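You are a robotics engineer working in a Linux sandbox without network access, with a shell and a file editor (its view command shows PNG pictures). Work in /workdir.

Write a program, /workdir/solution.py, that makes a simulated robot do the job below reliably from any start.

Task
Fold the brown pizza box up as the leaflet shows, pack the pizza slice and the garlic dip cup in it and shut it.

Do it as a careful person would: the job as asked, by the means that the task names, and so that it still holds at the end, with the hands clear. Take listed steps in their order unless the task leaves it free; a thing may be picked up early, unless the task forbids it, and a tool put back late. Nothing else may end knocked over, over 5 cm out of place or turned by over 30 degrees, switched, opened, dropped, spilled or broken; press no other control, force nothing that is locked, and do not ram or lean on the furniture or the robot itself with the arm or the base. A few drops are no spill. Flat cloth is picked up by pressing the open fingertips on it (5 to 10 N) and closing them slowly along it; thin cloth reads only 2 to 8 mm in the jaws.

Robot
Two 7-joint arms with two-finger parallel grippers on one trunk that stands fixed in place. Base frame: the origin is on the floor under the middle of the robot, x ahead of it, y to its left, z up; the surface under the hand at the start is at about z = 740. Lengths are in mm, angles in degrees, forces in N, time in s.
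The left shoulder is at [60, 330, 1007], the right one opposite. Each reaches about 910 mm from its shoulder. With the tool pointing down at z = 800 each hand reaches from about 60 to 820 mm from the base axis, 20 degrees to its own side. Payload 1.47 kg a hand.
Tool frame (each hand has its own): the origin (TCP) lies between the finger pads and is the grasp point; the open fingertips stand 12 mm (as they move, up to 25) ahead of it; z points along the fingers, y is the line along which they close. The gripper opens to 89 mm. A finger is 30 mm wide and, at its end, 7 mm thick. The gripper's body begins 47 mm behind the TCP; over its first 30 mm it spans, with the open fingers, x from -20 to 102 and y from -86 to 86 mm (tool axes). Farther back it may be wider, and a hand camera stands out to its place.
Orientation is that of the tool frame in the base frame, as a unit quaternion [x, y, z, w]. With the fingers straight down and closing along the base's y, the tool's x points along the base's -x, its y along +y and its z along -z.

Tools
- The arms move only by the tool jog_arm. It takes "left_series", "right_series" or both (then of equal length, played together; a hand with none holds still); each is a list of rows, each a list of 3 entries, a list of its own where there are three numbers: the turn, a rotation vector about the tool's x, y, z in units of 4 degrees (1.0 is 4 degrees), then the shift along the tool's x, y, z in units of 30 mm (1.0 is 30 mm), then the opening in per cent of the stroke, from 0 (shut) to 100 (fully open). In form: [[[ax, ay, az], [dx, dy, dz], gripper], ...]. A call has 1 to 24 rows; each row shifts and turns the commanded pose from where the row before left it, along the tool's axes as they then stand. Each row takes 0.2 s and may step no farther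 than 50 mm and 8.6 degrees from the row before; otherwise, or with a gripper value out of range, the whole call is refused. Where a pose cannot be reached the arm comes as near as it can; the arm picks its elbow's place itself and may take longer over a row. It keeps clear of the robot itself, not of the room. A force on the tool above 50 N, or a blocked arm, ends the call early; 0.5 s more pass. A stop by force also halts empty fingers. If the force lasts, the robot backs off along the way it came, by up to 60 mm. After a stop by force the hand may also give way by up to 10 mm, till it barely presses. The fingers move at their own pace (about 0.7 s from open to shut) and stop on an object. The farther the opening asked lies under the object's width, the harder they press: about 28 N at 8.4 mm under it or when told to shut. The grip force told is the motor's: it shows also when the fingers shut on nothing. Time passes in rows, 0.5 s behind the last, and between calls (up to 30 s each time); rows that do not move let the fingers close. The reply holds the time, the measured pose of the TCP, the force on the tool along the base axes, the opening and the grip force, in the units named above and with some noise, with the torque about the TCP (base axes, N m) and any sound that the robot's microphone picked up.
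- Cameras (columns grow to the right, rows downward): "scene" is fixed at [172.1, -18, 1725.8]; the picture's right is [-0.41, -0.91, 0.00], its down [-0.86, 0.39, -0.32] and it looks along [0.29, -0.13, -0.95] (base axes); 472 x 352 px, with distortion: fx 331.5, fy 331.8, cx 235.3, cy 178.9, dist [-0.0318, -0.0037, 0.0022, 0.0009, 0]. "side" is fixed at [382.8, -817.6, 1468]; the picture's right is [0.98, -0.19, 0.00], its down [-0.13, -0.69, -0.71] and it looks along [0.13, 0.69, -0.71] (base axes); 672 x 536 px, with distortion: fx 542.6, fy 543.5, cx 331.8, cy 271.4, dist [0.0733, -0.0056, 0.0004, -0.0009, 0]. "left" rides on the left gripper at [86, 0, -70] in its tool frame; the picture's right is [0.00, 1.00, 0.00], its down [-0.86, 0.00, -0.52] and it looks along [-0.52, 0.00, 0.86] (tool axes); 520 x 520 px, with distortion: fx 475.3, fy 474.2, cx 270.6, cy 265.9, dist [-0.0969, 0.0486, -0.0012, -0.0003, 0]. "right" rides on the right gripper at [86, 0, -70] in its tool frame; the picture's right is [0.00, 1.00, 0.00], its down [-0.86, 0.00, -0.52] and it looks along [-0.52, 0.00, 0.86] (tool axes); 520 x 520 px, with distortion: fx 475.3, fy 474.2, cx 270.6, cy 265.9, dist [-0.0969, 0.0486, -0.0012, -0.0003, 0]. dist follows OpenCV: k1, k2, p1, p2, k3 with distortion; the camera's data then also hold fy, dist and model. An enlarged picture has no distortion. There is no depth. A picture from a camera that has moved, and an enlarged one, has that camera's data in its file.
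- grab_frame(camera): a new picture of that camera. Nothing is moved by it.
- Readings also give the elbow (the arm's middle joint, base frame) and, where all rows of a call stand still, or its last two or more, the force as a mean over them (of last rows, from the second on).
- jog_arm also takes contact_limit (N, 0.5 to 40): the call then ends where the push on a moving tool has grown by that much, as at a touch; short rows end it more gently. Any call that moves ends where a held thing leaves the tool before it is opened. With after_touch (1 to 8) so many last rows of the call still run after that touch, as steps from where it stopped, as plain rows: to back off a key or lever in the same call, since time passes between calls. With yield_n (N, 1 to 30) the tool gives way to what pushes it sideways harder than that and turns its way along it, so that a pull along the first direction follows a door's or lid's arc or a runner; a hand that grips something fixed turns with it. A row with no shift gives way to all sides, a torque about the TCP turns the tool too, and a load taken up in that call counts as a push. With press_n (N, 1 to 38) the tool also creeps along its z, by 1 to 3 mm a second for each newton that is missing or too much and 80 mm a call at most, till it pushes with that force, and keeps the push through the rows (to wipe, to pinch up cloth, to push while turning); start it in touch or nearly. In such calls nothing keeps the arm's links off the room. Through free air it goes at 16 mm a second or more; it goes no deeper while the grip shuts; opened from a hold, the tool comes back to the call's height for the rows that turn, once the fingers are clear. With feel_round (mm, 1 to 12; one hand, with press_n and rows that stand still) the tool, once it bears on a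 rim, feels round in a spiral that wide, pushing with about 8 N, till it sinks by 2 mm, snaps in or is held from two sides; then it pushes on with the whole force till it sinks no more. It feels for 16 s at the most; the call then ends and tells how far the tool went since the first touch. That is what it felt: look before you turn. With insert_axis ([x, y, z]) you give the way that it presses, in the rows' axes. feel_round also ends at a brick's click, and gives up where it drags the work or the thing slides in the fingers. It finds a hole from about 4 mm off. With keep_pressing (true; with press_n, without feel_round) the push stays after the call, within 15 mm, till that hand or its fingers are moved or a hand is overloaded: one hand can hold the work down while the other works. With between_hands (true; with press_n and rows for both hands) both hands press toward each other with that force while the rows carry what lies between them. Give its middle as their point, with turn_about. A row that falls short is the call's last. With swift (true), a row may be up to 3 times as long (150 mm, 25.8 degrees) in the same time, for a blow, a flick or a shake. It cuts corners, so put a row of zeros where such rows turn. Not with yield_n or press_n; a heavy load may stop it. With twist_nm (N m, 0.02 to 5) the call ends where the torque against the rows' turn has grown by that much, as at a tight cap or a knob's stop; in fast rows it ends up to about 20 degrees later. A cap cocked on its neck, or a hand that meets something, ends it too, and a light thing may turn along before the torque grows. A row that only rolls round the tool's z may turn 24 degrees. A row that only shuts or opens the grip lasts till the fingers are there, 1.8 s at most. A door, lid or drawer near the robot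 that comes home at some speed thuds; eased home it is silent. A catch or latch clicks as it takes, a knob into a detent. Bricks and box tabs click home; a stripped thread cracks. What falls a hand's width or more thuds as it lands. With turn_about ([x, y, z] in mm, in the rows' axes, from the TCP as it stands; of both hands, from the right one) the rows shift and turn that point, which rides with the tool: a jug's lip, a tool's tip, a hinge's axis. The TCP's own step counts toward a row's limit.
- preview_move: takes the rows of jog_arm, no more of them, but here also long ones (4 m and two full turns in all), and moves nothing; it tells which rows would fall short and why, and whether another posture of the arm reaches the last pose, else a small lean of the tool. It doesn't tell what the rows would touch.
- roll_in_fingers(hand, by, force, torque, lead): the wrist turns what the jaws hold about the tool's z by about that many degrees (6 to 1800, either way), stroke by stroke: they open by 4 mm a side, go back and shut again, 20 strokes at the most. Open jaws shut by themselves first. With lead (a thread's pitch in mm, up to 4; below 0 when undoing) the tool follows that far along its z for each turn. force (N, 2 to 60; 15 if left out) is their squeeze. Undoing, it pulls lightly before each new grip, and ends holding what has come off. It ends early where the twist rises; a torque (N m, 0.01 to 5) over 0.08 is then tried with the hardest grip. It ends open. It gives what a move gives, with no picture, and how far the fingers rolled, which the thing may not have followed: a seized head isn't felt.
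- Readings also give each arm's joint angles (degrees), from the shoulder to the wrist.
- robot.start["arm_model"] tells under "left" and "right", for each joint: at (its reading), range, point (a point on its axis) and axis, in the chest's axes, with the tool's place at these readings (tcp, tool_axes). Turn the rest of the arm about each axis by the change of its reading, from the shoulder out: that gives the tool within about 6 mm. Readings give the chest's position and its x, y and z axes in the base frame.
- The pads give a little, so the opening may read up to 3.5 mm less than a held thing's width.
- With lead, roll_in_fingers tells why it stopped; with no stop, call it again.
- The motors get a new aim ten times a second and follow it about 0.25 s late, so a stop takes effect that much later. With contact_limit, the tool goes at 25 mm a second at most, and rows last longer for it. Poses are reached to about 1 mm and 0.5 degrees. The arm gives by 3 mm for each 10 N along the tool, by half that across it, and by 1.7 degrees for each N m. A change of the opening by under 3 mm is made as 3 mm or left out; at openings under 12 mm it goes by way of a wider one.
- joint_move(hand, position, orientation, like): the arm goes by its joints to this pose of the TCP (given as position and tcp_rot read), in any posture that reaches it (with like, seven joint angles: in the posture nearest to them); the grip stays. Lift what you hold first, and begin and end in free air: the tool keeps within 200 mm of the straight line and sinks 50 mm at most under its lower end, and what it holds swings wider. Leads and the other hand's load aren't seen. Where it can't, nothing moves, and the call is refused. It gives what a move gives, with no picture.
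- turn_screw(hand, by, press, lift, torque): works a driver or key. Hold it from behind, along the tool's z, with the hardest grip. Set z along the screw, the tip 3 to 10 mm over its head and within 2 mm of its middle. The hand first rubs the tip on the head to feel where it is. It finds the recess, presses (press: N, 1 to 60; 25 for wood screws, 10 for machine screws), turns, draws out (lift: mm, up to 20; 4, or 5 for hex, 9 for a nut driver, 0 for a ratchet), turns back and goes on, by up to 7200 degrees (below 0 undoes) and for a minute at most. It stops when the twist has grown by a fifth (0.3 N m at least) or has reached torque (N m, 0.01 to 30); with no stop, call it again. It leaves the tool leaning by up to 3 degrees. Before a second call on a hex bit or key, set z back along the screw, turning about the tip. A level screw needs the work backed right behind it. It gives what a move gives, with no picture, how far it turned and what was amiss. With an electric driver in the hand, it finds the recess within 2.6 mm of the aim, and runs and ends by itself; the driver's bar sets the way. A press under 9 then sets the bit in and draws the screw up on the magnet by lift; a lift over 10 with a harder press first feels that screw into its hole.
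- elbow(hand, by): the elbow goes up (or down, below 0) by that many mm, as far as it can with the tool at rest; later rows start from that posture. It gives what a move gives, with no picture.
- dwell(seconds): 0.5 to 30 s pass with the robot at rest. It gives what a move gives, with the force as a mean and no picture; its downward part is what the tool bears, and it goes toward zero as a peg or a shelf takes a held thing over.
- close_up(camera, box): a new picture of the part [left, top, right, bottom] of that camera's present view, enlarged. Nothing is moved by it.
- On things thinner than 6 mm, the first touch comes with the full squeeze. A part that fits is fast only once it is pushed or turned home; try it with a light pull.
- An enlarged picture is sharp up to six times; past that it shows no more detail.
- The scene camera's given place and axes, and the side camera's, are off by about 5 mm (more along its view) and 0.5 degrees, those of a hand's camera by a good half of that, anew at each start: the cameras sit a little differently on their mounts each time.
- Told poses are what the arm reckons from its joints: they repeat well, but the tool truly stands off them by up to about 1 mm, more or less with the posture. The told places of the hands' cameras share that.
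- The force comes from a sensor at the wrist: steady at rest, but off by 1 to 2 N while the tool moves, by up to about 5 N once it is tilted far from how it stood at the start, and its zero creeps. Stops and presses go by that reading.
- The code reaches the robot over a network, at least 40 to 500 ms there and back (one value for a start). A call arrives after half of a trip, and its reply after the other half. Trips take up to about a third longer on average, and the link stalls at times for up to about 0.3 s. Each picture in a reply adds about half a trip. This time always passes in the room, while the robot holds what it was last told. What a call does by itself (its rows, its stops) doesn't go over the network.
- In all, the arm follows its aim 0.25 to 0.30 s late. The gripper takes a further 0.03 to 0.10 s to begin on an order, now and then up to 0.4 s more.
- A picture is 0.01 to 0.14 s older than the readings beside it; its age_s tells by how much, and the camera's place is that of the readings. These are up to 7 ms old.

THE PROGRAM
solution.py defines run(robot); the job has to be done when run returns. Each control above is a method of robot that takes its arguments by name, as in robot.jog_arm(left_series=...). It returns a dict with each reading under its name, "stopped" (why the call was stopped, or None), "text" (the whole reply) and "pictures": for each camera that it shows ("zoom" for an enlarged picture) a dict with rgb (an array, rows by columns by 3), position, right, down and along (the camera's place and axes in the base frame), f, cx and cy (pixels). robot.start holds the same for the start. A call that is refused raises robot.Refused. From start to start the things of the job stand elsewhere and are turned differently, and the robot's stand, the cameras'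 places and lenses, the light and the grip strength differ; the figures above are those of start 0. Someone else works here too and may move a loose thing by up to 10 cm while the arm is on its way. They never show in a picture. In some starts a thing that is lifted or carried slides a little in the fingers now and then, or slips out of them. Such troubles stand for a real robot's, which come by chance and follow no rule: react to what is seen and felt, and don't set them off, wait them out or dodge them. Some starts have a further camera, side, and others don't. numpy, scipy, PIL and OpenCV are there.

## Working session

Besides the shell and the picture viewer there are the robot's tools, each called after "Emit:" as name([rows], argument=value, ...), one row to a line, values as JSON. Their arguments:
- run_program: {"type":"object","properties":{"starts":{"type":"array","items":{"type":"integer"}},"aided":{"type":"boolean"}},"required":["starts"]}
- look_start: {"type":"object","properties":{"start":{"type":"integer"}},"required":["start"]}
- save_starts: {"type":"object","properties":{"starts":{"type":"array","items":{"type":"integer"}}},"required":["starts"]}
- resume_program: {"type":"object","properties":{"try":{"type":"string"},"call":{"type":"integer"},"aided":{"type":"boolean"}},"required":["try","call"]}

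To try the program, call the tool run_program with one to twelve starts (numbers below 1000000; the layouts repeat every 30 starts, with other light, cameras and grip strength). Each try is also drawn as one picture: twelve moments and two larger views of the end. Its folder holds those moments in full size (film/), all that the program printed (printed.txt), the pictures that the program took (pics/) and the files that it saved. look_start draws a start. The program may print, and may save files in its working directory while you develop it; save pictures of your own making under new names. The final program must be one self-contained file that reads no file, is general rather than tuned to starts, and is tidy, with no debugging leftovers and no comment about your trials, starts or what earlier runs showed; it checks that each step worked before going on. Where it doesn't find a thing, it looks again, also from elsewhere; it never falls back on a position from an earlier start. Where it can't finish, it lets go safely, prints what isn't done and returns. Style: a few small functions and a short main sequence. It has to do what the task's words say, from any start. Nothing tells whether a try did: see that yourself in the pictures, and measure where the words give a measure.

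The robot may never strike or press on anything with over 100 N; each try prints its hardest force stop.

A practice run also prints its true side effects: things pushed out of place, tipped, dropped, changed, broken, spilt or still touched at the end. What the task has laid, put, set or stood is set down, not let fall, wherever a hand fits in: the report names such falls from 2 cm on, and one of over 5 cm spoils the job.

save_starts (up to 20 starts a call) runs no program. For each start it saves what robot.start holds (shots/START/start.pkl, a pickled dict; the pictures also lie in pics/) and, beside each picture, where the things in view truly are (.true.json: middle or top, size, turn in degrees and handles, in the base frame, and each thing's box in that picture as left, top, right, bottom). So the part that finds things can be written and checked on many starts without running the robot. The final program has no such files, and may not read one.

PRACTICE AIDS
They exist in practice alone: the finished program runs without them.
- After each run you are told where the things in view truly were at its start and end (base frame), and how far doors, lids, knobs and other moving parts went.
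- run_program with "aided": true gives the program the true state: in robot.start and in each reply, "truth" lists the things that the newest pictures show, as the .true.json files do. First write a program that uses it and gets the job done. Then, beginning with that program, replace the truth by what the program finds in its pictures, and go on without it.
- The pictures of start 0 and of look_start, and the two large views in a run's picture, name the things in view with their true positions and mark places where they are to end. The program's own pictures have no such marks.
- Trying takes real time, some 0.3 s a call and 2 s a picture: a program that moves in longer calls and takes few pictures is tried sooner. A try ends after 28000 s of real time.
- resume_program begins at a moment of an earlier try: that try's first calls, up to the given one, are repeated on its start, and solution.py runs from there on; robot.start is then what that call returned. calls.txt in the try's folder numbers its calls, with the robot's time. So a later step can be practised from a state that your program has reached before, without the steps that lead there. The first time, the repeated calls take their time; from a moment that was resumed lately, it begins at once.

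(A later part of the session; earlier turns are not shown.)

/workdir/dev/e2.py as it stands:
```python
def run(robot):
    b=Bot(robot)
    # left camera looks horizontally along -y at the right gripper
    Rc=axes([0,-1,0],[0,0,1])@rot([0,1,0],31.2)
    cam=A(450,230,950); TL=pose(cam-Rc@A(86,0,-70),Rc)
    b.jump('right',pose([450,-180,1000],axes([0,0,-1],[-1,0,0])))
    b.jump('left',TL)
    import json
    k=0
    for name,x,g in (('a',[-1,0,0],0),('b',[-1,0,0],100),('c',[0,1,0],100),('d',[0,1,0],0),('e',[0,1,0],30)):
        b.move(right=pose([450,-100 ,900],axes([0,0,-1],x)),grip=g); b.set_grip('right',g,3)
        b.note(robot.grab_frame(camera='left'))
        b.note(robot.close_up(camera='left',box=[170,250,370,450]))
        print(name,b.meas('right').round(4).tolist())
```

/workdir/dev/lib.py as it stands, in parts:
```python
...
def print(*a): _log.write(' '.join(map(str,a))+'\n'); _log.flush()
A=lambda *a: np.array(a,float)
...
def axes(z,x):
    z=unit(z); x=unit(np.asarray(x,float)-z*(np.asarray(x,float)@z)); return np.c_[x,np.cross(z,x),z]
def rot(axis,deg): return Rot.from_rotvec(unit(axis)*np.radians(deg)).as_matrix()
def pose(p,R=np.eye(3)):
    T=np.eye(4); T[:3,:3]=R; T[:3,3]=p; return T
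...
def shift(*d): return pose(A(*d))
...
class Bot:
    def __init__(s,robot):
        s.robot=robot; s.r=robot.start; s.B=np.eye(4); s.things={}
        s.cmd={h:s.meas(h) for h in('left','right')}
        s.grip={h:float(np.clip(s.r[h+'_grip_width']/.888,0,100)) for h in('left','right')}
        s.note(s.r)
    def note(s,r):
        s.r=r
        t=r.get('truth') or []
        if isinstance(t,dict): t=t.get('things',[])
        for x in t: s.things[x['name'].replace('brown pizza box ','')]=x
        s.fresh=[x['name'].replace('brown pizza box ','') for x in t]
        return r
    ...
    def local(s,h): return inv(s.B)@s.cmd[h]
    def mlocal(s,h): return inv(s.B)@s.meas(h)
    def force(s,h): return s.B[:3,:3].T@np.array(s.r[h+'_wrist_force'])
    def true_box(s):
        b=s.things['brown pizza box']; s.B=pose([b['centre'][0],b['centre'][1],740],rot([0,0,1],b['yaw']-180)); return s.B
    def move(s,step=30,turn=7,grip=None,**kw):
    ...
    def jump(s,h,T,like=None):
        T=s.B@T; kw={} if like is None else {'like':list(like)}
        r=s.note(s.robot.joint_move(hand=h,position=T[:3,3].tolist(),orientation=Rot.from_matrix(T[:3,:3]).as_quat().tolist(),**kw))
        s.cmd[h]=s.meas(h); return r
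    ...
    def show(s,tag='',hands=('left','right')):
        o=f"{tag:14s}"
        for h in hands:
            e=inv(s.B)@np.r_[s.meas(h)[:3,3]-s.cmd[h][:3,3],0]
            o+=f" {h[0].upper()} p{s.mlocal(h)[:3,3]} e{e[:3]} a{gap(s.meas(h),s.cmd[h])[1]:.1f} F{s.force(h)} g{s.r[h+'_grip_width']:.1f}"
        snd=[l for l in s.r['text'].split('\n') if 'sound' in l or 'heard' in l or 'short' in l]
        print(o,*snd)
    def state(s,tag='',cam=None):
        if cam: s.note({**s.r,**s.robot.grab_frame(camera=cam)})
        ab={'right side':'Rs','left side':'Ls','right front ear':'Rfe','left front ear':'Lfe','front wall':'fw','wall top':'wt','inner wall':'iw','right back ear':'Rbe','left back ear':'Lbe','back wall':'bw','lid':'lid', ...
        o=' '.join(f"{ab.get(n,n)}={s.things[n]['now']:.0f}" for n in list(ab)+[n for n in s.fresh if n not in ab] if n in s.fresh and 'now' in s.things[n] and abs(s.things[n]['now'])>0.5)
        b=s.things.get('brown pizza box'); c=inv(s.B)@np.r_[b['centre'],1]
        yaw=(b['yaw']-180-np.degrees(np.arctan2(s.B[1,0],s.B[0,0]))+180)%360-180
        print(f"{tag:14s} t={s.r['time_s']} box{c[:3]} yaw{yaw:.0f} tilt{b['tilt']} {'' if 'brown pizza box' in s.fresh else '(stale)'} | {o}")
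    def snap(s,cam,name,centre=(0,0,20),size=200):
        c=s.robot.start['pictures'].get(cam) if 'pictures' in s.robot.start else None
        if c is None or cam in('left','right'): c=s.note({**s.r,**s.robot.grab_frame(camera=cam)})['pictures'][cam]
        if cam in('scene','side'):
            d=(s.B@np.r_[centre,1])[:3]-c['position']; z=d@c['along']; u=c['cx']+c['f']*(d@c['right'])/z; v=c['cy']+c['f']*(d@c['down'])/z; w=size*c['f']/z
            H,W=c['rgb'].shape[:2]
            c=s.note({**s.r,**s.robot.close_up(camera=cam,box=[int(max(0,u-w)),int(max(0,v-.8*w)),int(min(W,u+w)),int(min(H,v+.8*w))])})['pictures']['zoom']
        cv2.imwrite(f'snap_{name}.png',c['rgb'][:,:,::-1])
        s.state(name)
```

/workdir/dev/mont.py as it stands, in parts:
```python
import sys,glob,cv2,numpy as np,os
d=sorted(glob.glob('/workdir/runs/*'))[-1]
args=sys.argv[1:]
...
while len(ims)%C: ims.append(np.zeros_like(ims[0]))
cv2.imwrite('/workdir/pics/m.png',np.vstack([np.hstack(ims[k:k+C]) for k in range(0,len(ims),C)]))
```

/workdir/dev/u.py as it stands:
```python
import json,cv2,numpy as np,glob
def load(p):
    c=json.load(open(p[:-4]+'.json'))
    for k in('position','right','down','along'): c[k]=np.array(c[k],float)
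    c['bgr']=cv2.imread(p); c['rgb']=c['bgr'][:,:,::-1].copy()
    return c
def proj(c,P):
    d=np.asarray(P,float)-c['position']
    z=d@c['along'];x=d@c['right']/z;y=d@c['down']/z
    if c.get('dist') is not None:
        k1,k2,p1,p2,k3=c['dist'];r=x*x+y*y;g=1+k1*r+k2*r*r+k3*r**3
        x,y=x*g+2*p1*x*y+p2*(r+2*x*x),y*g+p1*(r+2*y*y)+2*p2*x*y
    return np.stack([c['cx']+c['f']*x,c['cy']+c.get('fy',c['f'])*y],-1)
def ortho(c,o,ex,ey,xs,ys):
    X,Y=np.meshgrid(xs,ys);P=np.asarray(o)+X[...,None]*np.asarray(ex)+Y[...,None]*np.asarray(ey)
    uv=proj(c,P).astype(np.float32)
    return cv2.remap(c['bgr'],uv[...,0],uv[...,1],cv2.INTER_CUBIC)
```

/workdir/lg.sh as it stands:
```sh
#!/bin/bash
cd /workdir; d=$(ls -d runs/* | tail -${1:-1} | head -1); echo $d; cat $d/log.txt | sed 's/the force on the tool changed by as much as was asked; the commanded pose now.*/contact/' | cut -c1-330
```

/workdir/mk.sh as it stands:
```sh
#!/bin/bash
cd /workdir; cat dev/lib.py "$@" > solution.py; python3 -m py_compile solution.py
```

Emit:
run_program(starts=[1])

```text
start 1: the program crashed; ended at 2 s after 2 calls; force stops 0; side effects: none; picture: runs/006_start1/film.png
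truly, at the start (base frame, mm): brown pizza box middle [450.0, -114.0, 741.0], turned 177.0 degrees; pizza slice middle [629.0, 47.0, 750.0], turned 40.0 degrees; brown pizza box inside top [449.0, -116.0, 743.0], turned 177.0 degrees; garlic dip cup middle [530.0, 166.0, 752.0], turned -55.0 degrees; brown pizza box back wall middle [443.0, -229.0, 741.0], turned to -0.0 degrees (shut 90.0, open 0.0); brown pizza box inner wall middle [459.0, 56.0, 741.0], turned to 0.0 degrees (shut 90.0, open 0.0); brown pizza box right side middle [339.0, -108.0, 741.0], turned to 0.0 degrees (shut 90.0, open 0.0); brown pizza box right back ear middle [333.0, -223.0, 741.0], turned to 0.0 degrees (shut 90.0, open 0.0); brown pizza box wall top middle [457.0, 29.0, 741.0], turned to -0.0 degrees (shut 90.0, open 0.0); brown pizza box left side middle [560.0, -120.0, 741.0], turned to 0.0 degrees (shut 90.0, open 0.0); brown pizza box left back ear middle [554.0, -235.0, 741.0], turned to 0.0 degrees (shut 90.0, open 0.0); brown pizza box front wall middle [456.0, 2.0, 741.0], turned to -0.0 degrees (shut 90.0, open 0.0); brown pizza box right front ear middle [345.0, 9.0, 741.0], turned to -0.0 degrees (shut 90.0, open 0.0); brown pizza box lid middle [437.0, -340.0, 741.0], turned to 0.0 degrees (shut 90.0, open 0.0); brown pizza box right lid wing middle [337.0, -338.0, 741.0], turned to 0.0 degrees (shut 90.0, open 0.0); brown pizza box left front ear middle [566.0, -2.0, 741.0], turned to -0.0 degrees (shut 90.0, open 0.0)
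truly, at the end (base frame, mm): brown pizza box middle [450.0, -114.0, 741.0], turned 177.0 degrees; pizza slice middle [629.0, 47.0, 750.0], turned 40.0 degrees; brown pizza box inside top [449.0, -116.0, 743.0], turned 177.0 degrees; garlic dip cup middle [530.0, 166.0, 752.0], turned -55.0 degrees; brown pizza box back wall middle [443.0, -229.0, 741.0], turned to -0.0 degrees (shut 90.0, open 0.0); brown pizza box left back ear middle [554.0, -235.0, 741.0], turned to 0.0 degrees (shut 90.0, open 0.0); brown pizza box right back ear middle [333.0, -223.0, 741.0], turned to 0.0 degrees (shut 90.0, open 0.0); brown pizza box left side middle [560.0, -120.0, 741.0], turned to 0.0 degrees (shut 90.0, open 0.0); brown pizza box inner wall middle [459.0, 56.0, 741.0], turned to 0.0 degrees (shut 90.0, open 0.0); brown pizza box right side middle [339.0, -108.0, 741.0], turned to 0.0 degrees (shut 90.0, open 0.0); brown pizza box wall top middle [457.0, 29.0, 741.0], turned to -0.0 degrees (shut 90.0, open 0.0); brown pizza box lid middle [437.0, -340.0, 741.0], turned to 0.0 degrees (shut 90.0, open 0.0); brown pizza box front wall middle [456.0, 2.0, 741.0], turned to -0.0 degrees (shut 90.0, open 0.0); brown pizza box right front ear middle [345.0, 9.0, 741.0], turned to -0.0 degrees (shut 90.0, open 0.0); brown pizza box left lid wing middle [538.0, -348.0, 741.0], turned to 0.0 degrees (shut 90.0, open 0.0); brown pizza box right lid wing middle [337.0, -338.0, 741.0], turned to 0.0 degrees (shut 90.0, open 0.0)
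truly, parts that move: brown pizza box back wall turns from 90 (shut) to 0 (open) degrees: -0 at the start, -0 to -0 on the way, -0 at the end; brown pizza box inner wall turns from 90 (shut) to 0 (open) degrees: 0 at the start, 0 to 0 on the way, 0 at the end; brown pizza box right side turns from 90 (shut) to 0 (open) degrees: 0 at the start, 0 to 0 on the way, 0 at the end; brown pizza box right back ear turns from 90 (shut) to 0 (open) degrees: 0 at the start, 0 to 0 on the way, 0 at the end; brown pizza box wall top turns from 90 (shut) to 0 (open) degrees: -0 at the start, -0 to -0 on the way, -0 at the end; brown pizza box left side turns from 90 (shut) to 0 (open) degrees: 0 at the start, 0 to 0 on the way, 0 at the end; brown pizza box left back ear turns from 90 (shut) to 0 (open) degrees: 0 at the start, 0 to 0 on the way, 0 at the end; brown pizza box front wall turns from 90 (shut) to 0 (open) degrees: -0 at the start, -0 to -0 on the way, -0 at the end
Traceback (most recent call last):
  File "solution.py", line 99, in run
    b.jump('left',TL)
    ~~~~~~^^^^^^^^^^^
  File "solution.py", line 67, in jump
    r=s.note(s.robot.joint_move(hand=h,position=T[:3,3].tolist(),orientation=Rot.from_matrix(T[:3,:3]).as_quat().tolist(),**kw))
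             ~~~~~~~~~~~~~~~~~~^^^^^^^^^^^^^^^^^^^^^^^^^^^^^^^^^^^^^^^^^^^^^^^^^^^^^^^^^^^^^^^^^^^^^^^^^^^^^^^^^^^^^^^^^^^^^^^^
Refused: it found no way there; nothing moved
```

```bash
cd /workdir; d=$(ls -d runs/* | tail -1); cat > dev/v2.py <<'E'
import sys;sys.path.insert(0,'/workdir/dev')
from u import *
d=sorted(glob.glob('/workdir/runs/*'))[-1]
Ts=[np.array(eval(l[2:])) for l in open(d+'/log.txt')]
L=sorted(glob.glob(d+'/pics/*_left.png'))[1:];Z=sorted(glob.glob(d+'/pics/*_zoom.png'))
def view(f,T,k,w,z0,z1,s,tick):
    c=load(f); xs=np.arange(-w,w,1/s); ys=np.arange(z0,z1,1/s)
    o=ortho(c,T[:3,3],T[:3,k],T[:3,2],xs,ys); o=(255*(o/255.)**0.45).astype(np.uint8)
    for x in range(-w//tick*tick,w,tick): u=int((x+w)*s); cv2.line(o,(u,0),(u,8),(0,255,255)); cv2.putText(o,str(x),(u-8,20),0,.35,(0,255,255))
    for y in range(z0//tick*tick,z1,tick): v=int((y-z0)*s); cv2.line(o,(0,v),(8,v),(0,255,255)); cv2.putText(o,str(y),(10,v+4),0,.35,(0,255,255))
    return o
r1=np.hstack([view(L[0],Ts[0],0,150,-260,40,1.5,40),view(L[2],Ts[2],1,150,-260,40,1.5,40),view(L[3],Ts[3],1,150,-260,40,1.5,40)])
r2=np.hstack([view(Z[0],Ts[0],0,50,-60,40,4.5,10),view(Z[3],Ts[3],1,50,-60,40,4.5,10),view(Z[4],Ts[4],1,50,-60,40,4.5,10)])
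cv2.imwrite('/workdir/pics/m.png',np.vstack([r1,r2]))
E
python3 dev/v2.py
```

```text
Traceback (most recent call last):
  File "/workdir/dev/v2.py", line 12, in <module>
    r1=np.hstack([view(L[0],Ts[0],0,150,-260,40,1.5,40),view(L[2],Ts[2],1,150,-260,40,1.5,40),view(L[3],Ts[3],1,150,-260,40,1.5,40)])
                       ~^^^
IndexError: list index out of range
```

View /workdir/pics/m.png

```text
The path /workdir/pics/m.png does not exist. Please provide a valid path.
```

```bash
cd /workdir; cat > dev/kin.py <<'E'
import pickle,numpy as np
from scipy.spatial.transform import Rotation as Rot
from scipy.optimize import least_squares
np.set_printoptions(precision=1,suppress=True,linewidth=200)
_m=pickle.load(open('/workdir/shots/0/start.pkl','rb'))['arm_model']
def rod(a,t):
    K=np.array([[0,-a[2],a[1]],[a[2],0,-a[0]],[-a[1],a[0],0]]); return np.eye(3)+np.sin(t)*K+(1-np.cos(t))*K@K
class Kin:
    def __init__(s,h):
        m=_m[h]; s.h=h; s.at=np.array(m['at']); s.rng=np.array(m['range']); s.pt=np.array(m['point'])+[0,0,1007]; s.ax=np.array(m['axis']); s.ax/=np.linalg.norm(s.ax,axis=1)[:,None]
        s.T0=np.eye(4); s.T0[:3,3]=np.array(m['tcp'])+[0,0,1007]; s.T0[:3,:3]=Rot.from_matrix(np.array(m['tool_axes']).T).as_matrix()
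    def fk(s,q,full=False):
        R=np.eye(3);p=np.zeros(3);P=[];Ax=[]
        for i in range(7):
            P.append(R@s.pt[i]+p);Ax.append(R@s.ax[i])
            r=rod(s.ax[i],np.radians(q[i]-s.at[i])); p=R@(s.pt[i]-r@s.pt[i])+p; R=R@r
        T=np.eye(4);T[:3,:3]=R@s.T0[:3,:3];T[:3,3]=R@s.T0[:3,3]+p
        return (T,np.array(P),np.array(Ax)) if full else T
    def ik(s,T,q0,n=60,margin=2):
        q=np.array(q0,float)
        for _ in range(n):
            F,P,Ax=s.fk(q,True); e=np.r_[T[:3,3]-F[:3,3],200*Rot.from_matrix(T[:3,:3]@F[:3,:3].T).as_rotvec()]
            if np.linalg.norm(e)<0.2: break
            J=np.vstack([np.cross(Ax,F[:3,3]-P).T,200*Ax.T]); free=np.ones(7)
            for _ in range(3):
                Jf=J*free; d=np.degrees(Jf.T@np.linalg.solve(Jf@Jf.T+100*np.eye(6),e)); d*=min(1,15/max(abs(d).max(),1e-9))
                bad=((q+d<s.rng[:,0]+margin)|(q+d>s.rng[:,1]-margin))&(free>0)
                if not bad.any(): break
                free[bad]=0
            q=np.clip(q+d,s.rng[:,0]+margin,s.rng[:,1]-margin)
        return q,np.linalg.norm(e)
    def solve(s,T,tries=12,seed=0):
        rng=np.random.default_rng(seed); out=[]
        for k in range(tries):
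            q0=np.array([50,0,0,110,0,60,0.])+rng.normal(size=7)*[30,20,30,15,50,30,90]
            q,e=s.ik(T,np.clip(q0,s.rng[:,0]+5,s.rng[:,1]-5))
            if e<1: out.append(q)
        return out
K={h:Kin(h) for h in('left','right')}
E
python3 - <<'E'
import sys;sys.path.insert(0,'/workdir/dev')
from kin import *
print(K['right'].fk([91.2, -2.9, -46.9, 160.5, -5.8, 21.6, -127.4]))
print(K['left'].fk([39.4, -3.1, -14.6, 125.0, -1.1, 58.2, -157.3]))
for h in K:
    T,P,Ax=K[h].fk(np.zeros(7),True); print(T,P,Ax,sep='\n')
E
python3 - <<'E'
s=open('/workdir/dev/e2.py').read()
s=s.replace("Rc=axes([0,-1,0],[0,0,1])@rot([0,1,0],31.2)","Rc=axes([0,-1,0],[0,0,-1])@rot([0,1,0],31.2)").replace("A(450,230,950)","A(450,250,900)").replace("[170,250,370,450]","[190,170,350,330]")
s=s.replace("    b.jump('left',TL)","    b.move(left=TL); b.show()").replace("print(name,b.meas","print(name,b.meas")
open('/workdir/dev/e2.py','w').write(s)
s=open('/workdir/dev/v2.py').read()
s=s.replace("for l in open(d+'/log.txt')","for l in open(d+'/log.txt') if l[2]=='['")
open('/workdir/dev/v2.py','w').write(s)
E
./mk.sh dev/e2.py
```

```text
[[  -1.     0.1    0.   280.9]
 [   0.1    1.    -0.  -104.5]
 [  -0.    -0.    -1.   764.5]
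 [   0.     0.     0.     1. ]]
[[ -1.    0.   -0.  463.7]
 [  0.    1.    0.  145.8]
 [  0.    0.   -1.  939.5]
 [  0.    0.    0.    1. ]]
[[  -1.     0.     0.   -40.9]
 [  -0.    -1.     0.   329.9]
 [   0.     0.     1.  1889.4]
 [   0.     0.     0.     1. ]]
[[  60.   330.  1007. ]
 [  60.   330.  1007. ]
 [  60.   330.  1300. ]
 [ 112.5  330.  1300. ]
 [  35.   329.9 1642.6]
 [  35.   329.9 1642.6]
 [ -40.9  329.9 1739.6]]
[[ 0.  0. -1.]
 [ 0.  1.  0.]
 [-0.  0. -1.]
 [-0.  1.  0.]
 [-0.  0. -1.]
 [-0.  1.  0.]
 [-0. -0. -1.]]
[[  -1.     0.    -0.   -41.1]
 [  -0.    -1.     0.  -330.1]
 [  -0.     0.     1.  1889.3]
 [   0.     0.     0.     1. ]]
[[  60.  -330.  1007. ]
 [  60.  -330.  1007. ]
 [  60.  -330.  1300. ]
 [ 112.5 -330.1 1300. ]
 [  35.  -330.  1642.4]
 [  35.  -330.  1642.4]
 [ -41.  -330.1 1739.5]]
[[ 0.  0.  1.]
 [-0.  1.  0.]
 [ 0. -0.  1.]
 [-0.  1. -0.]
 [-0.  0.  1.]
 [-0.  1. -0.]
 [-0.  0.  1.]]
```

Emit:
run_program(starts=[1], aided=true)

```text
start 1: the program crashed; ended at 8 s after 6 calls; force stops 0; side effects: none; picture: runs/007_start1/film.png
truly, at the start (base frame, mm): brown pizza box middle [450.0, -114.0, 741.0], turned 177.0 degrees; pizza slice middle [629.0, 47.0, 750.0], turned 40.0 degrees; brown pizza box inside top [449.0, -116.0, 743.0], turned 177.0 degrees; garlic dip cup middle [530.0, 166.0, 752.0], turned -55.0 degrees; brown pizza box back wall middle [443.0, -229.0, 741.0], turned to -0.0 degrees (shut 90.0, open 0.0); brown pizza box inner wall middle [459.0, 56.0, 741.0], turned to 0.0 degrees (shut 90.0, open 0.0); brown pizza box right side middle [339.0, -108.0, 741.0], turned to 0.0 degrees (shut 90.0, open 0.0); brown pizza box right back ear middle [333.0, -223.0, 741.0],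 turned to 0.0 degrees (shut 90.0, open 0.0); brown pizza box wall top middle [457.0, 29.0, 741.0], turned to -0.0 degrees (shut 90.0, open 0.0); brown pizza box left side middle [560.0, -120.0, 741.0], turned to 0.0 degrees (shut 90.0, open 0.0); brown pizza box left back ear middle [554.0, -235.0, 741.0], turned to 0.0 degrees (shut 90.0, open 0.0); brown pizza box front wall middle [456.0, 2.0, 741.0], turned to -0.0 degrees (shut 90.0, open 0.0); brown pizza box right front ear middle [345.0, 9.0, 741.0], turned to -0.0 degrees (shut 90.0, open 0.0); brown pizza box lid middle [437.0, -340.0, 741.0], turned to 0.0 degrees (shut 90.0, open 0.0); brown pizza box right lid wing middle [337.0, -338.0, 741.0], turned to 0.0 degrees (shut 90.0, open 0.0); brown pizza box left front ear middle [566.0, -2.0, 741.0], turned to -0.0 degrees (shut 90.0, open 0.0)
truly, at the end (base frame, mm): brown pizza box middle [450.0, -114.0, 741.0], turned 177.0 degrees; pizza slice middle [629.0, 47.0, 750.0], turned 40.0 degrees; brown pizza box inside top [449.0, -116.0, 743.0], turned 177.0 degrees; garlic dip cup middle [530.0, 166.0, 752.0], turned -55.0 degrees; brown pizza box front wall middle [456.0, 2.0, 741.0], turned to -0.0 degrees (shut 90.0, open 0.0); brown pizza box right side middle [339.0, -108.0, 741.0], turned to 0.0 degrees (shut 90.0, open 0.0); brown pizza box left side middle [560.0, -120.0, 741.0], turned to 0.0 degrees (shut 90.0, open 0.0); brown pizza box wall top middle [457.0, 29.0, 741.0], turned to -0.0 degrees (shut 90.0, open 0.0); brown pizza box back wall middle [443.0, -229.0, 741.0], turned to -0.0 degrees (shut 90.0, open 0.0); brown pizza box right front ear middle [345.0, 9.0, 741.0], turned to -0.0 degrees (shut 90.0, open 0.0); brown pizza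 box left front ear middle [566.0, -2.0, 741.0], turned to -0.0 degrees (shut 90.0, open 0.0); brown pizza box inner wall middle [459.0, 56.0, 741.0], turned to 0.0 degrees (shut 90.0, open 0.0); brown pizza box right back ear middle [333.0, -223.0, 741.0], turned to 0.0 degrees (shut 90.0, open 0.0); brown pizza box left back ear middle [554.0, -235.0, 741.0], turned to 0.0 degrees (shut 90.0, open 0.0); brown pizza box lid middle [437.0, -340.0, 741.0], turned to 0.0 degrees (shut 90.0, open 0.0); brown pizza box right lid wing middle [337.0, -338.0, 741.0], turned to 0.0 degrees (shut 90.0, open 0.0)
truly, parts that move: brown pizza box back wall turns from 90 (shut) to 0 (open) degrees: -0 at the start, -0 to -0 on the way, -0 at the end; brown pizza box inner wall turns from 90 (shut) to 0 (open) degrees: 0 at the start, 0 to 0 on the way, 0 at the end; brown pizza box right side turns from 90 (shut) to 0 (open) degrees: 0 at the start, 0 to 0 on the way, 0 at the end; brown pizza box right back ear turns from 90 (shut) to 0 (open) degrees: 0 at the start, 0 to 0 on the way, 0 at the end; brown pizza box wall top turns from 90 (shut) to 0 (open) degrees: -0 at the start, -0 to -0 on the way, -0 at the end; brown pizza box left side turns from 90 (shut) to 0 (open) degrees: 0 at the start, 0 to 0 on the way, 0 at the end; brown pizza box left back ear turns from 90 (shut) to 0 (open) degrees: 0 at the start, 0 to 0 on the way, 0 at the end; brown pizza box front wall turns from 90 (shut) to 0 (open) degrees: -0 at the start, -0 to -0 on the way, -0 at the end
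Traceback (most recent call last):
  File "solution.py", line 106, in run
    print(name,b.meas('right').round(4).tolist())
               ~~~~~~^^^^^^^^^
  File "solution.py", line 35, in meas
    def meas(s,h): return pose(s.r[h+'_position'],Rot.from_quat(s.r[h+'_tcp_rot']).as_matrix())
                               ~~~^^^^^^^^^^^^^^^
KeyError: 'right_position'
```

```bash
cd /workdir; ./lg.sh | head -3; python3 dev/v2.py
```

```text
runs/007_start1
               L p[445.  148.9 958.5] e[-5.   3.3 21.2] a30.8 F[-0.2  0.   0. ] g88.8 R p[ 450.1 -180.1 1000. ] e[-0.4 -0.2 -0.1] a0.0 F[ 0.   0.1 -0.3] g88.8 left hand out of reach, approached as far as the arm can: row 11 (row 11: joint 2, 7 at its end (1 is at the shoulder); short by 2.0 mm and 3.0 degrees)Traceback (most recent call last):
  File "/workdir/dev/v2.py", line 12, in <module>
    r1=np.hstack([view(L[0],Ts[0],0,150,-260,40,1.5,40),view(L[2],Ts[2],1,150,-260,40,1.5,40),view(L[3],Ts[3],1,150,-260,40,1.5,40)])
                            ~~^^^
IndexError: list index out of range
```

View /workdir/pics/m.png

```text
The path /workdir/pics/m.png does not exist. Please provide a valid path.
```

```bash
cd /workdir; python3 - <<'E'
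s=open('/workdir/dev/lib.py').read()
s=s.replace("        s.r=r\n        t=r.get","        s.r={**s.r,**r}\n        t=r.get")
open('/workdir/dev/lib.py','w').write(s)
s=open('/workdir/dev/e2.py').read()
s=s.replace("    b.move(left=TL); b.show()","    b.move(left=[pose([440,200,1000],axes([0,0,-1],[0,-1,0])),TL]); b.show()")
s=s.replace("Rc=axes([0,-1,0],[0,0,-1])@","Rc=axes([0,-1,0],[0,0,1])@").replace("A(450,250,900)","A(450,230,1000)").replace("[450,-100 ,900]","[450,-100,1000]")
open('/workdir/dev/e2.py','w').write(s)
E
cat > dev/mock.py <<'E'
"""Kinematic stand-in for the robot: catches crashes, joint limits and near collisions."""
import sys,json,glob,pickle,runpy,os;sys.path.insert(0,'/workdir/dev')
from kin import *
H=('left','right')
class Refused(Exception): pass
class Mock:
    Refused=Refused
    def __init__(s,n):
        s.start=pickle.load(open(f'/workdir/shots/{n}/start.pkl','rb')); T={}
        for f in glob.glob(f'/workdir/shots/{n}/pics/*.true.json'):
            for t in json.load(open(f))['things']: T[t['name']]=t
        s.truth=s.start['truth']=list(T.values()); s.q={h:np.array(s.start[h+'_joint angles']) for h in H}
        s.cmd={h:K[h].fk(s.q[h]) for h in H}; s.g={h:100. for h in H}; s.t=0; s.n=0; s.hist=[]
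    def reply(s,text=''):
        s.n+=1; r={'stopped':None,'text':text,'time_s':round(s.t,1),'truth':s.truth,'pictures':{}}
        for h in H:
            T=K[h].fk(s.q[h]); r.update({h+'_position':T[:3,3].tolist(),h+'_tcp_rot':Rot.from_matrix(T[:3,:3]).as_quat().tolist(),h+'_wrist_force':[0,0,0],h+'_mean force':[0,0,0],h+'_torque':[0,0,0],h+'_grip_width':s.g[h]*.888,h+'_grip_force':0,h+'_joint angles':s.q[h].round(1).tolist()})
        return r
    def jog_arm(s,left_series=None,right_series=None,**kw):
        S={h:v for h,v in zip(H,(left_series,right_series)) if v}; n=len(next(iter(S.values()))); assert 1<=n<=24 and all(len(v)==n for v in S.values()); txt=''
        for i in range(n):
            for h,v in S.items():
                a,d,g=v[i]; assert np.linalg.norm(a)*4<=8.6 or (abs(a[0])+abs(a[1])+np.linalg.norm(d)<1e-6 and abs(a[2])<=6); assert np.linalg.norm(d)*30<=50 and 0<=g<=100
                D=np.eye(4);D[:3,:3]=Rot.from_rotvec(np.radians(a)*4).as_matrix();D[:3,3]=np.array(d)*30; s.cmd[h]=s.cmd[h]@D; s.g[h]=g
                s.q[h],e=K[h].ik(s.cmd[h],s.q[h])
                if e>2: txt=f'{h} short by {e:.0f} q={s.q[h].round(0)}'
            s.t+=.2; s.hist.append((s.n+1,dict(s.q),dict(s.g)))
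        s.t+=.5
        if txt: print('MOCK call',s.n+1,txt)
        return s.reply(txt)
    def joint_move(s,hand,position,orientation,like=None):
        T=np.eye(4);T[:3,3]=position;T[:3,:3]=Rot.from_quat(orientation).as_matrix(); ref=np.array(like) if like else s.q[hand]
        Q=K[hand].solve(T); q,e=K[hand].ik(T,ref)
        if e<1: Q.append(q)
        if not Q: raise Refused('no way')
        s.q[hand]=min(Q,key=lambda q:np.abs(q-ref).sum()); s.cmd[hand]=T; s.t+=2; s.hist.append((s.n+1,dict(s.q),dict(s.g))); return s.reply()
    def dwell(s,seconds): s.t+=seconds; return s.reply()
    def elbow(s,hand,by): return s.reply()
    def grab_frame(s,camera): s.n+=1; return {'text':'','stopped':None,'truth':s.truth,'pictures':{camera:s.start['pictures'][camera]}}
    def close_up(s,camera,box): s.n+=1; return {'text':'','stopped':None,'truth':s.truth,'pictures':{'zoom':s.start['pictures'][camera]}}
if __name__=='__main__':
    os.makedirs('/tmp/mock',exist_ok=True); os.chdir('/tmp/mock')
    for n in sys.argv[1:]:
        m=Mock(int(n)); runpy.run_path('/workdir/solution.py')['run'](m); print('start',n,'calls',m.n,'time',round(m.t))
E
./mk.sh dev/e2.py; python3 dev/mock.py 1
```

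```text
start 1 calls 23 time 21
```

Emit:
run_program(starts=[1], aided=true)

```text
start 1: the program ran to its end; ended at 30 s after 23 calls; force stops 0; side effects: none; picture: runs/008_start1/film.png
truly, at the start (base frame, mm): brown pizza box middle [450.0, -114.0, 741.0], turned 177.0 degrees; pizza slice middle [629.0, 47.0, 750.0], turned 40.0 degrees; brown pizza box inside top [449.0, -116.0, 743.0], turned 177.0 degrees; garlic dip cup middle [530.0, 166.0, 752.0], turned -55.0 degrees; brown pizza box back wall middle [443.0, -229.0, 741.0], turned to -0.0 degrees (shut 90.0, open 0.0); brown pizza box inner wall middle [459.0, 56.0, 741.0], turned to 0.0 degrees (shut 90.0, open 0.0); brown pizza box right side middle [339.0, -108.0, 741.0], turned to 0.0 degrees (shut 90.0, open 0.0); brown pizza box right back ear middle [333.0, -223.0, 741.0], turned to 0.0 degrees (shut 90.0, open 0.0); brown pizza box wall top middle [457.0, 29.0, 741.0], turned to -0.0 degrees (shut 90.0, open 0.0); brown pizza box left side middle [560.0, -120.0, 741.0], turned to 0.0 degrees (shut 90.0, open 0.0); brown pizza box left back ear middle [554.0, -235.0, 741.0], turned to 0.0 degrees (shut 90.0, open 0.0); brown pizza box front wall middle [456.0, 2.0, 741.0], turned to -0.0 degrees (shut 90.0, open 0.0); brown pizza box right front ear middle [345.0, 9.0, 741.0], turned to -0.0 degrees (shut 90.0, open 0.0); brown pizza box lid middle [437.0, -340.0, 741.0], turned to 0.0 degrees (shut 90.0, open 0.0); brown pizza box right lid wing middle [337.0, -338.0, 741.0], turned to 0.0 degrees (shut 90.0, open 0.0); brown pizza box left front ear middle [566.0, -2.0, 741.0], turned to -0.0 degrees (shut 90.0, open 0.0)
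truly, at the end (base frame, mm): brown pizza box middle [450.0, -114.0, 741.0], turned 177.0 degrees; pizza slice middle [629.0, 47.0, 750.0], turned 40.0 degrees; brown pizza box inside top [449.0, -116.0, 743.0], turned 177.0 degrees; garlic dip cup middle [530.0, 166.0, 752.0], turned -55.0 degrees; brown pizza box inner wall middle [459.0, 56.0, 741.0], turned to 0.0 degrees (shut 90.0, open 0.0); brown pizza box wall top middle [457.0, 29.0, 741.0], turned to -0.0 degrees (shut 90.0, open 0.0); brown pizza box front wall middle [456.0, 2.0, 741.0], turned to -0.0 degrees (shut 90.0, open 0.0); brown pizza box right front ear middle [345.0, 9.0, 741.0], turned to -0.0 degrees (shut 90.0, open 0.0); brown pizza box left front ear middle [566.0, -2.0, 741.0], turned to -0.0 degrees (shut 90.0, open 0.0); brown pizza box right side middle [339.0, -108.0, 741.0], turned to 0.0 degrees (shut 90.0, open 0.0); brown pizza box left side middle [560.0, -120.0, 741.0], turned to 0.0 degrees (shut 90.0, open 0.0); brown pizza box back wall middle [443.0, -229.0, 741.0], turned to -0.0 degrees (shut 90.0, open 0.0); brown pizza box right back ear middle [333.0, -223.0, 741.0], turned to 0.0 degrees (shut 90.0, open 0.0); brown pizza box left back ear middle [554.0, -235.0, 741.0], turned to 0.0 degrees (shut 90.0, open 0.0); brown pizza box lid middle [437.0, -340.0, 741.0], turned to 0.0 degrees (shut 90.0, open 0.0); brown pizza box right lid wing middle [337.0, -338.0, 741.0], turned to 0.0 degrees (shut 90.0, open 0.0)
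truly, parts that move: brown pizza box back wall turns from 90 (shut) to 0 (open) degrees: -0 at the start, -0 to -0 on the way, -0 at the end; brown pizza box inner wall turns from 90 (shut) to 0 (open) degrees: 0 at the start, 0 to 0 on the way, 0 at the end; brown pizza box right side turns from 90 (shut) to 0 (open) degrees: 0 at the start, 0 to 0 on the way, 0 at the end; brown pizza box right back ear turns from 90 (shut) to 0 (open) degrees: 0 at the start, 0 to 0 on the way, 0 at the end; brown pizza box wall top turns from 90 (shut) to 0 (open) degrees: -0 at the start, -0 to -0 on the way, -0 at the end; brown pizza box left side turns from 90 (shut) to 0 (open) degrees: 0 at the start, 0 to 0 on the way, 0 at the end; brown pizza box left back ear turns from 90 (shut) to 0 (open) degrees: 0 at the start, 0 to 0 on the way, 0 at the end; brown pizza box front wall turns from 90 (shut) to 0 (open) degrees: -0 at the start, -0 to -0 on the way, -0 at the end
```

```bash
cd /workdir; ./lg.sh | head -2; python3 dev/v2.py
```

```text
runs/008_start1
               L p[450.5 125.4 962.5] e[ 0.5 -0.2 -0.2] a0.5 F[-0.2 -0.2 -0.2] g88.8 R p[ 449.9 -179.9 1000.2] e[ 0.   0.  -0.3] a0.0 F[ 0.3  0.2 -0.4] g88.8
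```

View /workdir/pics/m.png

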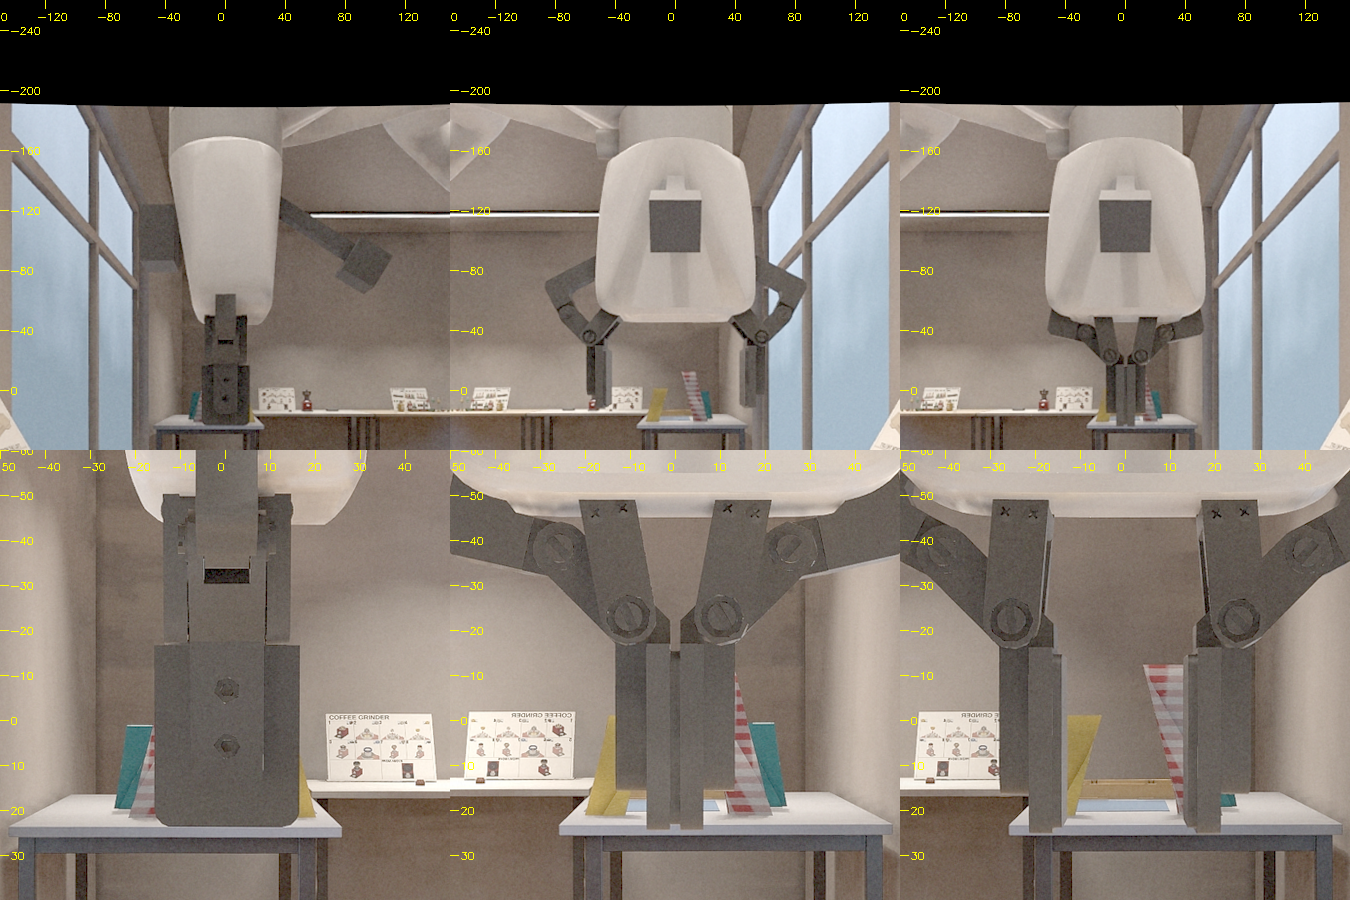

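```bash
cd /workdir; cat > dev/e3.py <<'E'
def tipz(g): return float(np.interp(g,[0,12,25,50,75,100],[24.3,25,25.2,23.7,19.4,12.5]))
def run(robot):
    b=Bot(robot); b.true_box()
    Rl=axes([-.35,-.35,-1],[1,0,0])
    R1=axes([0,0,-1],[0,1,0])
    R1=rot([0,1,0],-3)@R1     # outer finger lower
    b.move(left=[pose([40,200,200],axes([0,0,-1],[0,-1,0])),pose([60,80,100],Rl)],right=[pose([-100,-60,200],R1),pose([-100,-30,100],R1)],grip={'left':0,'right':100}); b.show('above')
    b.move(left=pose([40,50,35],Rl))
    b.move(left=pose([40,50,10],Rl),step=3,contact_limit=3); b.show('L touch',['left'])
    b.move(left=shift(0,0,-5)@b.local('left')); b.show('L press',['left'])
    tip=lambda p: pose(p,R1)@shift(0,-np.sign(R1[0,1])*-44.4,-12.5)
    b.move(right=tip([-142,0,8]))
    b.move(right=tip([-142,0,-4]),step=2,contact_limit=2); b.show('R touch',['right'])
    b.move(right=shift(0,0,.6)@b.local('right')); b.show('R up',['right'])
    b.move(right=shift(14,0,0)@b.local('right'),step=1.5,contact_limit=4); b.show('R edge',['right'])
    b.move(right=shift(1,0,0)@b.local('right')); b.show('R edge',['right'])
    b.snap('right','0edge')
    T0=b.local('right')
    for a in (5,10,15,20,30,45,60,75,90):
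        b.move(right=shift(48.5*(1-np.cos(np.radians(a))),0,48.5*np.sin(np.radians(min(a,35))))@T0,step=3); b.show(f'a{a}',['right']); b.state()
    b.snap('side','1up')
    T1=b.local('right')
    for dx in (0,6,12,18,24):
        b.move(right=shift(dx,0,8)@T1,step=5); b.show(f'dx{dx}',['right']); b.state()
        b.move(right=shift(-40,0,0)@T1,step=5); b.state('  released')
    b.note(robot.dwell(seconds=10)); b.state('10 s')
    b.snap('side','2rel')
E
./mk.sh dev/e3.py; python3 dev/mock.py 1; grep -v "t=" /tmp/mock/log.txt | head
```

```text
start 1 calls 33 time 63
above          L p[ 60.2  80.2 100.3] e[0.2 0.2 0.3] a0.0 F[0. 0. 0.] g0.0 R p[-99.5 -30.  100.6] e[0.5 0.  0.6] a0.1 F[0. 0. 0.] g88.8
L touch        L p[40.2 50.2 10.3] e[0.2 0.2 0.3] a0.0 F[0. 0. 0.] g0.0
L press        L p[40.2 50.2  5.3] e[0.2 0.2 0.3] a0.0 F[0. 0. 0.] g0.0
R touch        R p[-97.7   0.3  11.4] e[0.6 0.3 0.6] a0.1 F[0. 0. 0.] g88.8
R up           R p[-97.7   0.3  12. ] e[0.6 0.3 0.6] a0.1 F[0. 0. 0.] g88.8
R edge         R p[-83.7   0.3  12. ] e[0.6 0.3 0.6] a0.1 F[0. 0. 0.] g88.8
R edge         R p[-82.7   0.3  12. ] e[0.6 0.3 0.6] a0.1 F[0. 0. 0.] g88.8
a5             R p[-82.5   0.3  16.2] e[0.6 0.3 0.6] a0.1 F[0. 0. 0.] g88.8
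a10            R p[-82.    0.3  20.4] e[0.6 0.3 0.6] a0.1 F[0. 0. 0.] g88.8
a15            R p[-81.1   0.3  24.6] e[0.6 0.3 0.6] a0.1 F[0. 0. 0.] g88.8
```

Emit:
run_program(starts=[1], aided=true)

```text
start 1: the program ran to its end; ended at 73 s after 33 calls; force stops 0; side effects: lunch box is still touched; picture: runs/009_start1/film.png
truly, at the start (base frame, mm): brown pizza box middle [450.0, -114.0, 741.0], turned 177.0 degrees; pizza slice middle [629.0, 47.0, 750.0], turned 40.0 degrees; brown pizza box inside top [449.0, -116.0, 743.0], turned 177.0 degrees; garlic dip cup middle [530.0, 166.0, 752.0], turned -55.0 degrees; brown pizza box back wall middle [443.0, -229.0, 741.0], turned to -0.0 degrees (shut 90.0, open 0.0); brown pizza box inner wall middle [459.0, 56.0, 741.0], turned to 0.0 degrees (shut 90.0, open 0.0); brown pizza box right side middle [339.0, -108.0, 741.0], turned to 0.0 degrees (shut 90.0, open 0.0); brown pizza box right back ear middle [333.0, -223.0, 741.0], turned to 0.0 degrees (shut 90.0, open 0.0); brown pizza box wall top middle [457.0, 29.0, 741.0], turned to -0.0 degrees (shut 90.0, open 0.0); brown pizza box left side middle [560.0, -120.0, 741.0], turned to 0.0 degrees (shut 90.0, open 0.0); brown pizza box left back ear middle [554.0, -235.0, 741.0], turned to 0.0 degrees (shut 90.0, open 0.0); brown pizza box front wall middle [456.0, 2.0, 741.0], turned to -0.0 degrees (shut 90.0, open 0.0); brown pizza box right front ear middle [345.0, 9.0, 741.0], turned to -0.0 degrees (shut 90.0, open 0.0); brown pizza box lid middle [437.0, -340.0, 741.0], turned to 0.0 degrees (shut 90.0, open 0.0); brown pizza box right lid wing middle [337.0, -338.0, 741.0], turned to 0.0 degrees (shut 90.0, open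 0.0); brown pizza box left front ear middle [566.0, -2.0, 741.0], turned to -0.0 degrees (shut 90.0, open 0.0)
truly, at the end (base frame, mm): brown pizza box middle [457.0, -114.0, 741.0], turned 177.0 degrees; pizza slice middle [629.0, 47.0, 750.0], turned 40.0 degrees; brown pizza box inside top [457.0, -116.0, 743.0], turned 177.0 degrees; garlic dip cup middle [530.0, 166.0, 752.0], turned -55.0 degrees; brown pizza box right side middle [347.0, -108.0, 742.0], turned to 0.4 degrees (shut 90.0, open 0.0); brown pizza box front wall middle [463.0, 1.0, 741.0], turned to 0.0 degrees (shut 90.0, open 0.0); brown pizza box left side middle [568.0, -121.0, 742.0], turned to 0.0 degrees (shut 90.0, open 0.0); brown pizza box wall top middle [465.0, 28.0, 742.0], turned to -0.0 degrees (shut 90.0, open 0.0); brown pizza box left front ear middle [574.0, -3.0, 742.0], turned to 0.0 degrees (shut 90.0, open 0.0); brown pizza box right back ear middle [341.0, -223.0, 742.0], turned to 0.0 degrees (shut 90.0, open 0.0); brown pizza box right front ear middle [353.0, 9.0, 742.0], turned to 0.0 degrees (shut 90.0, open 0.0); brown pizza box inner wall middle [466.0, 55.0, 742.0], turned to -0.0 degrees (shut 90.0, open 0.0); brown pizza box back wall middle [451.0, -230.0, 741.0], turned to 0.0 degrees (shut 90.0, open 0.0); brown pizza box left back ear middle [561.0, -236.0, 742.0], turned to 0.0 degrees (shut 90.0, open 0.0); brown pizza box right lid wing middle [344.0, -338.0, 742.0], turned to 0.0 degrees (shut 90.0, open 0.0); brown pizza box lid middle [445.0, -340.0, 741.0], turned to -0.0 degrees (shut 90.0, open 0.0)
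truly, parts that move: brown pizza box back wall turns from 90 (shut) to 0 (open) degrees: -0 at the start, -0 to -0 on the way, 0 at the end; brown pizza box inner wall turns from 90 (shut) to 0 (open) degrees: 0 at the start, 0 to 0 on the way, -0 at the end; brown pizza box right side turns from 90 (shut) to 0 (open) degrees: 0 at the start, 0 to 0.5 on the way, 0.4 at the end; brown pizza box right back ear turns from 90 (shut) to 0 (open) degrees: 0 at the start, 0 to 0 on the way, 0 at the end; brown pizza box wall top turns from 90 (shut) to 0 (open) degrees: -0 at the start, -0 to -0 on the way, -0 at the end; brown pizza box left side turns from 90 (shut) to 0 (open) degrees: 0 at the start, 0 to 0 on the way, 0 at the end; brown pizza box left back ear turns from 90 (shut) to 0 (open) degrees: 0 at the start, 0 to 0 on the way, 0 at the end; brown pizza box front wall turns from 90 (shut) to 0 (open) degrees: -0 at the start, -0 to -0 on the way, 0 at the end
```

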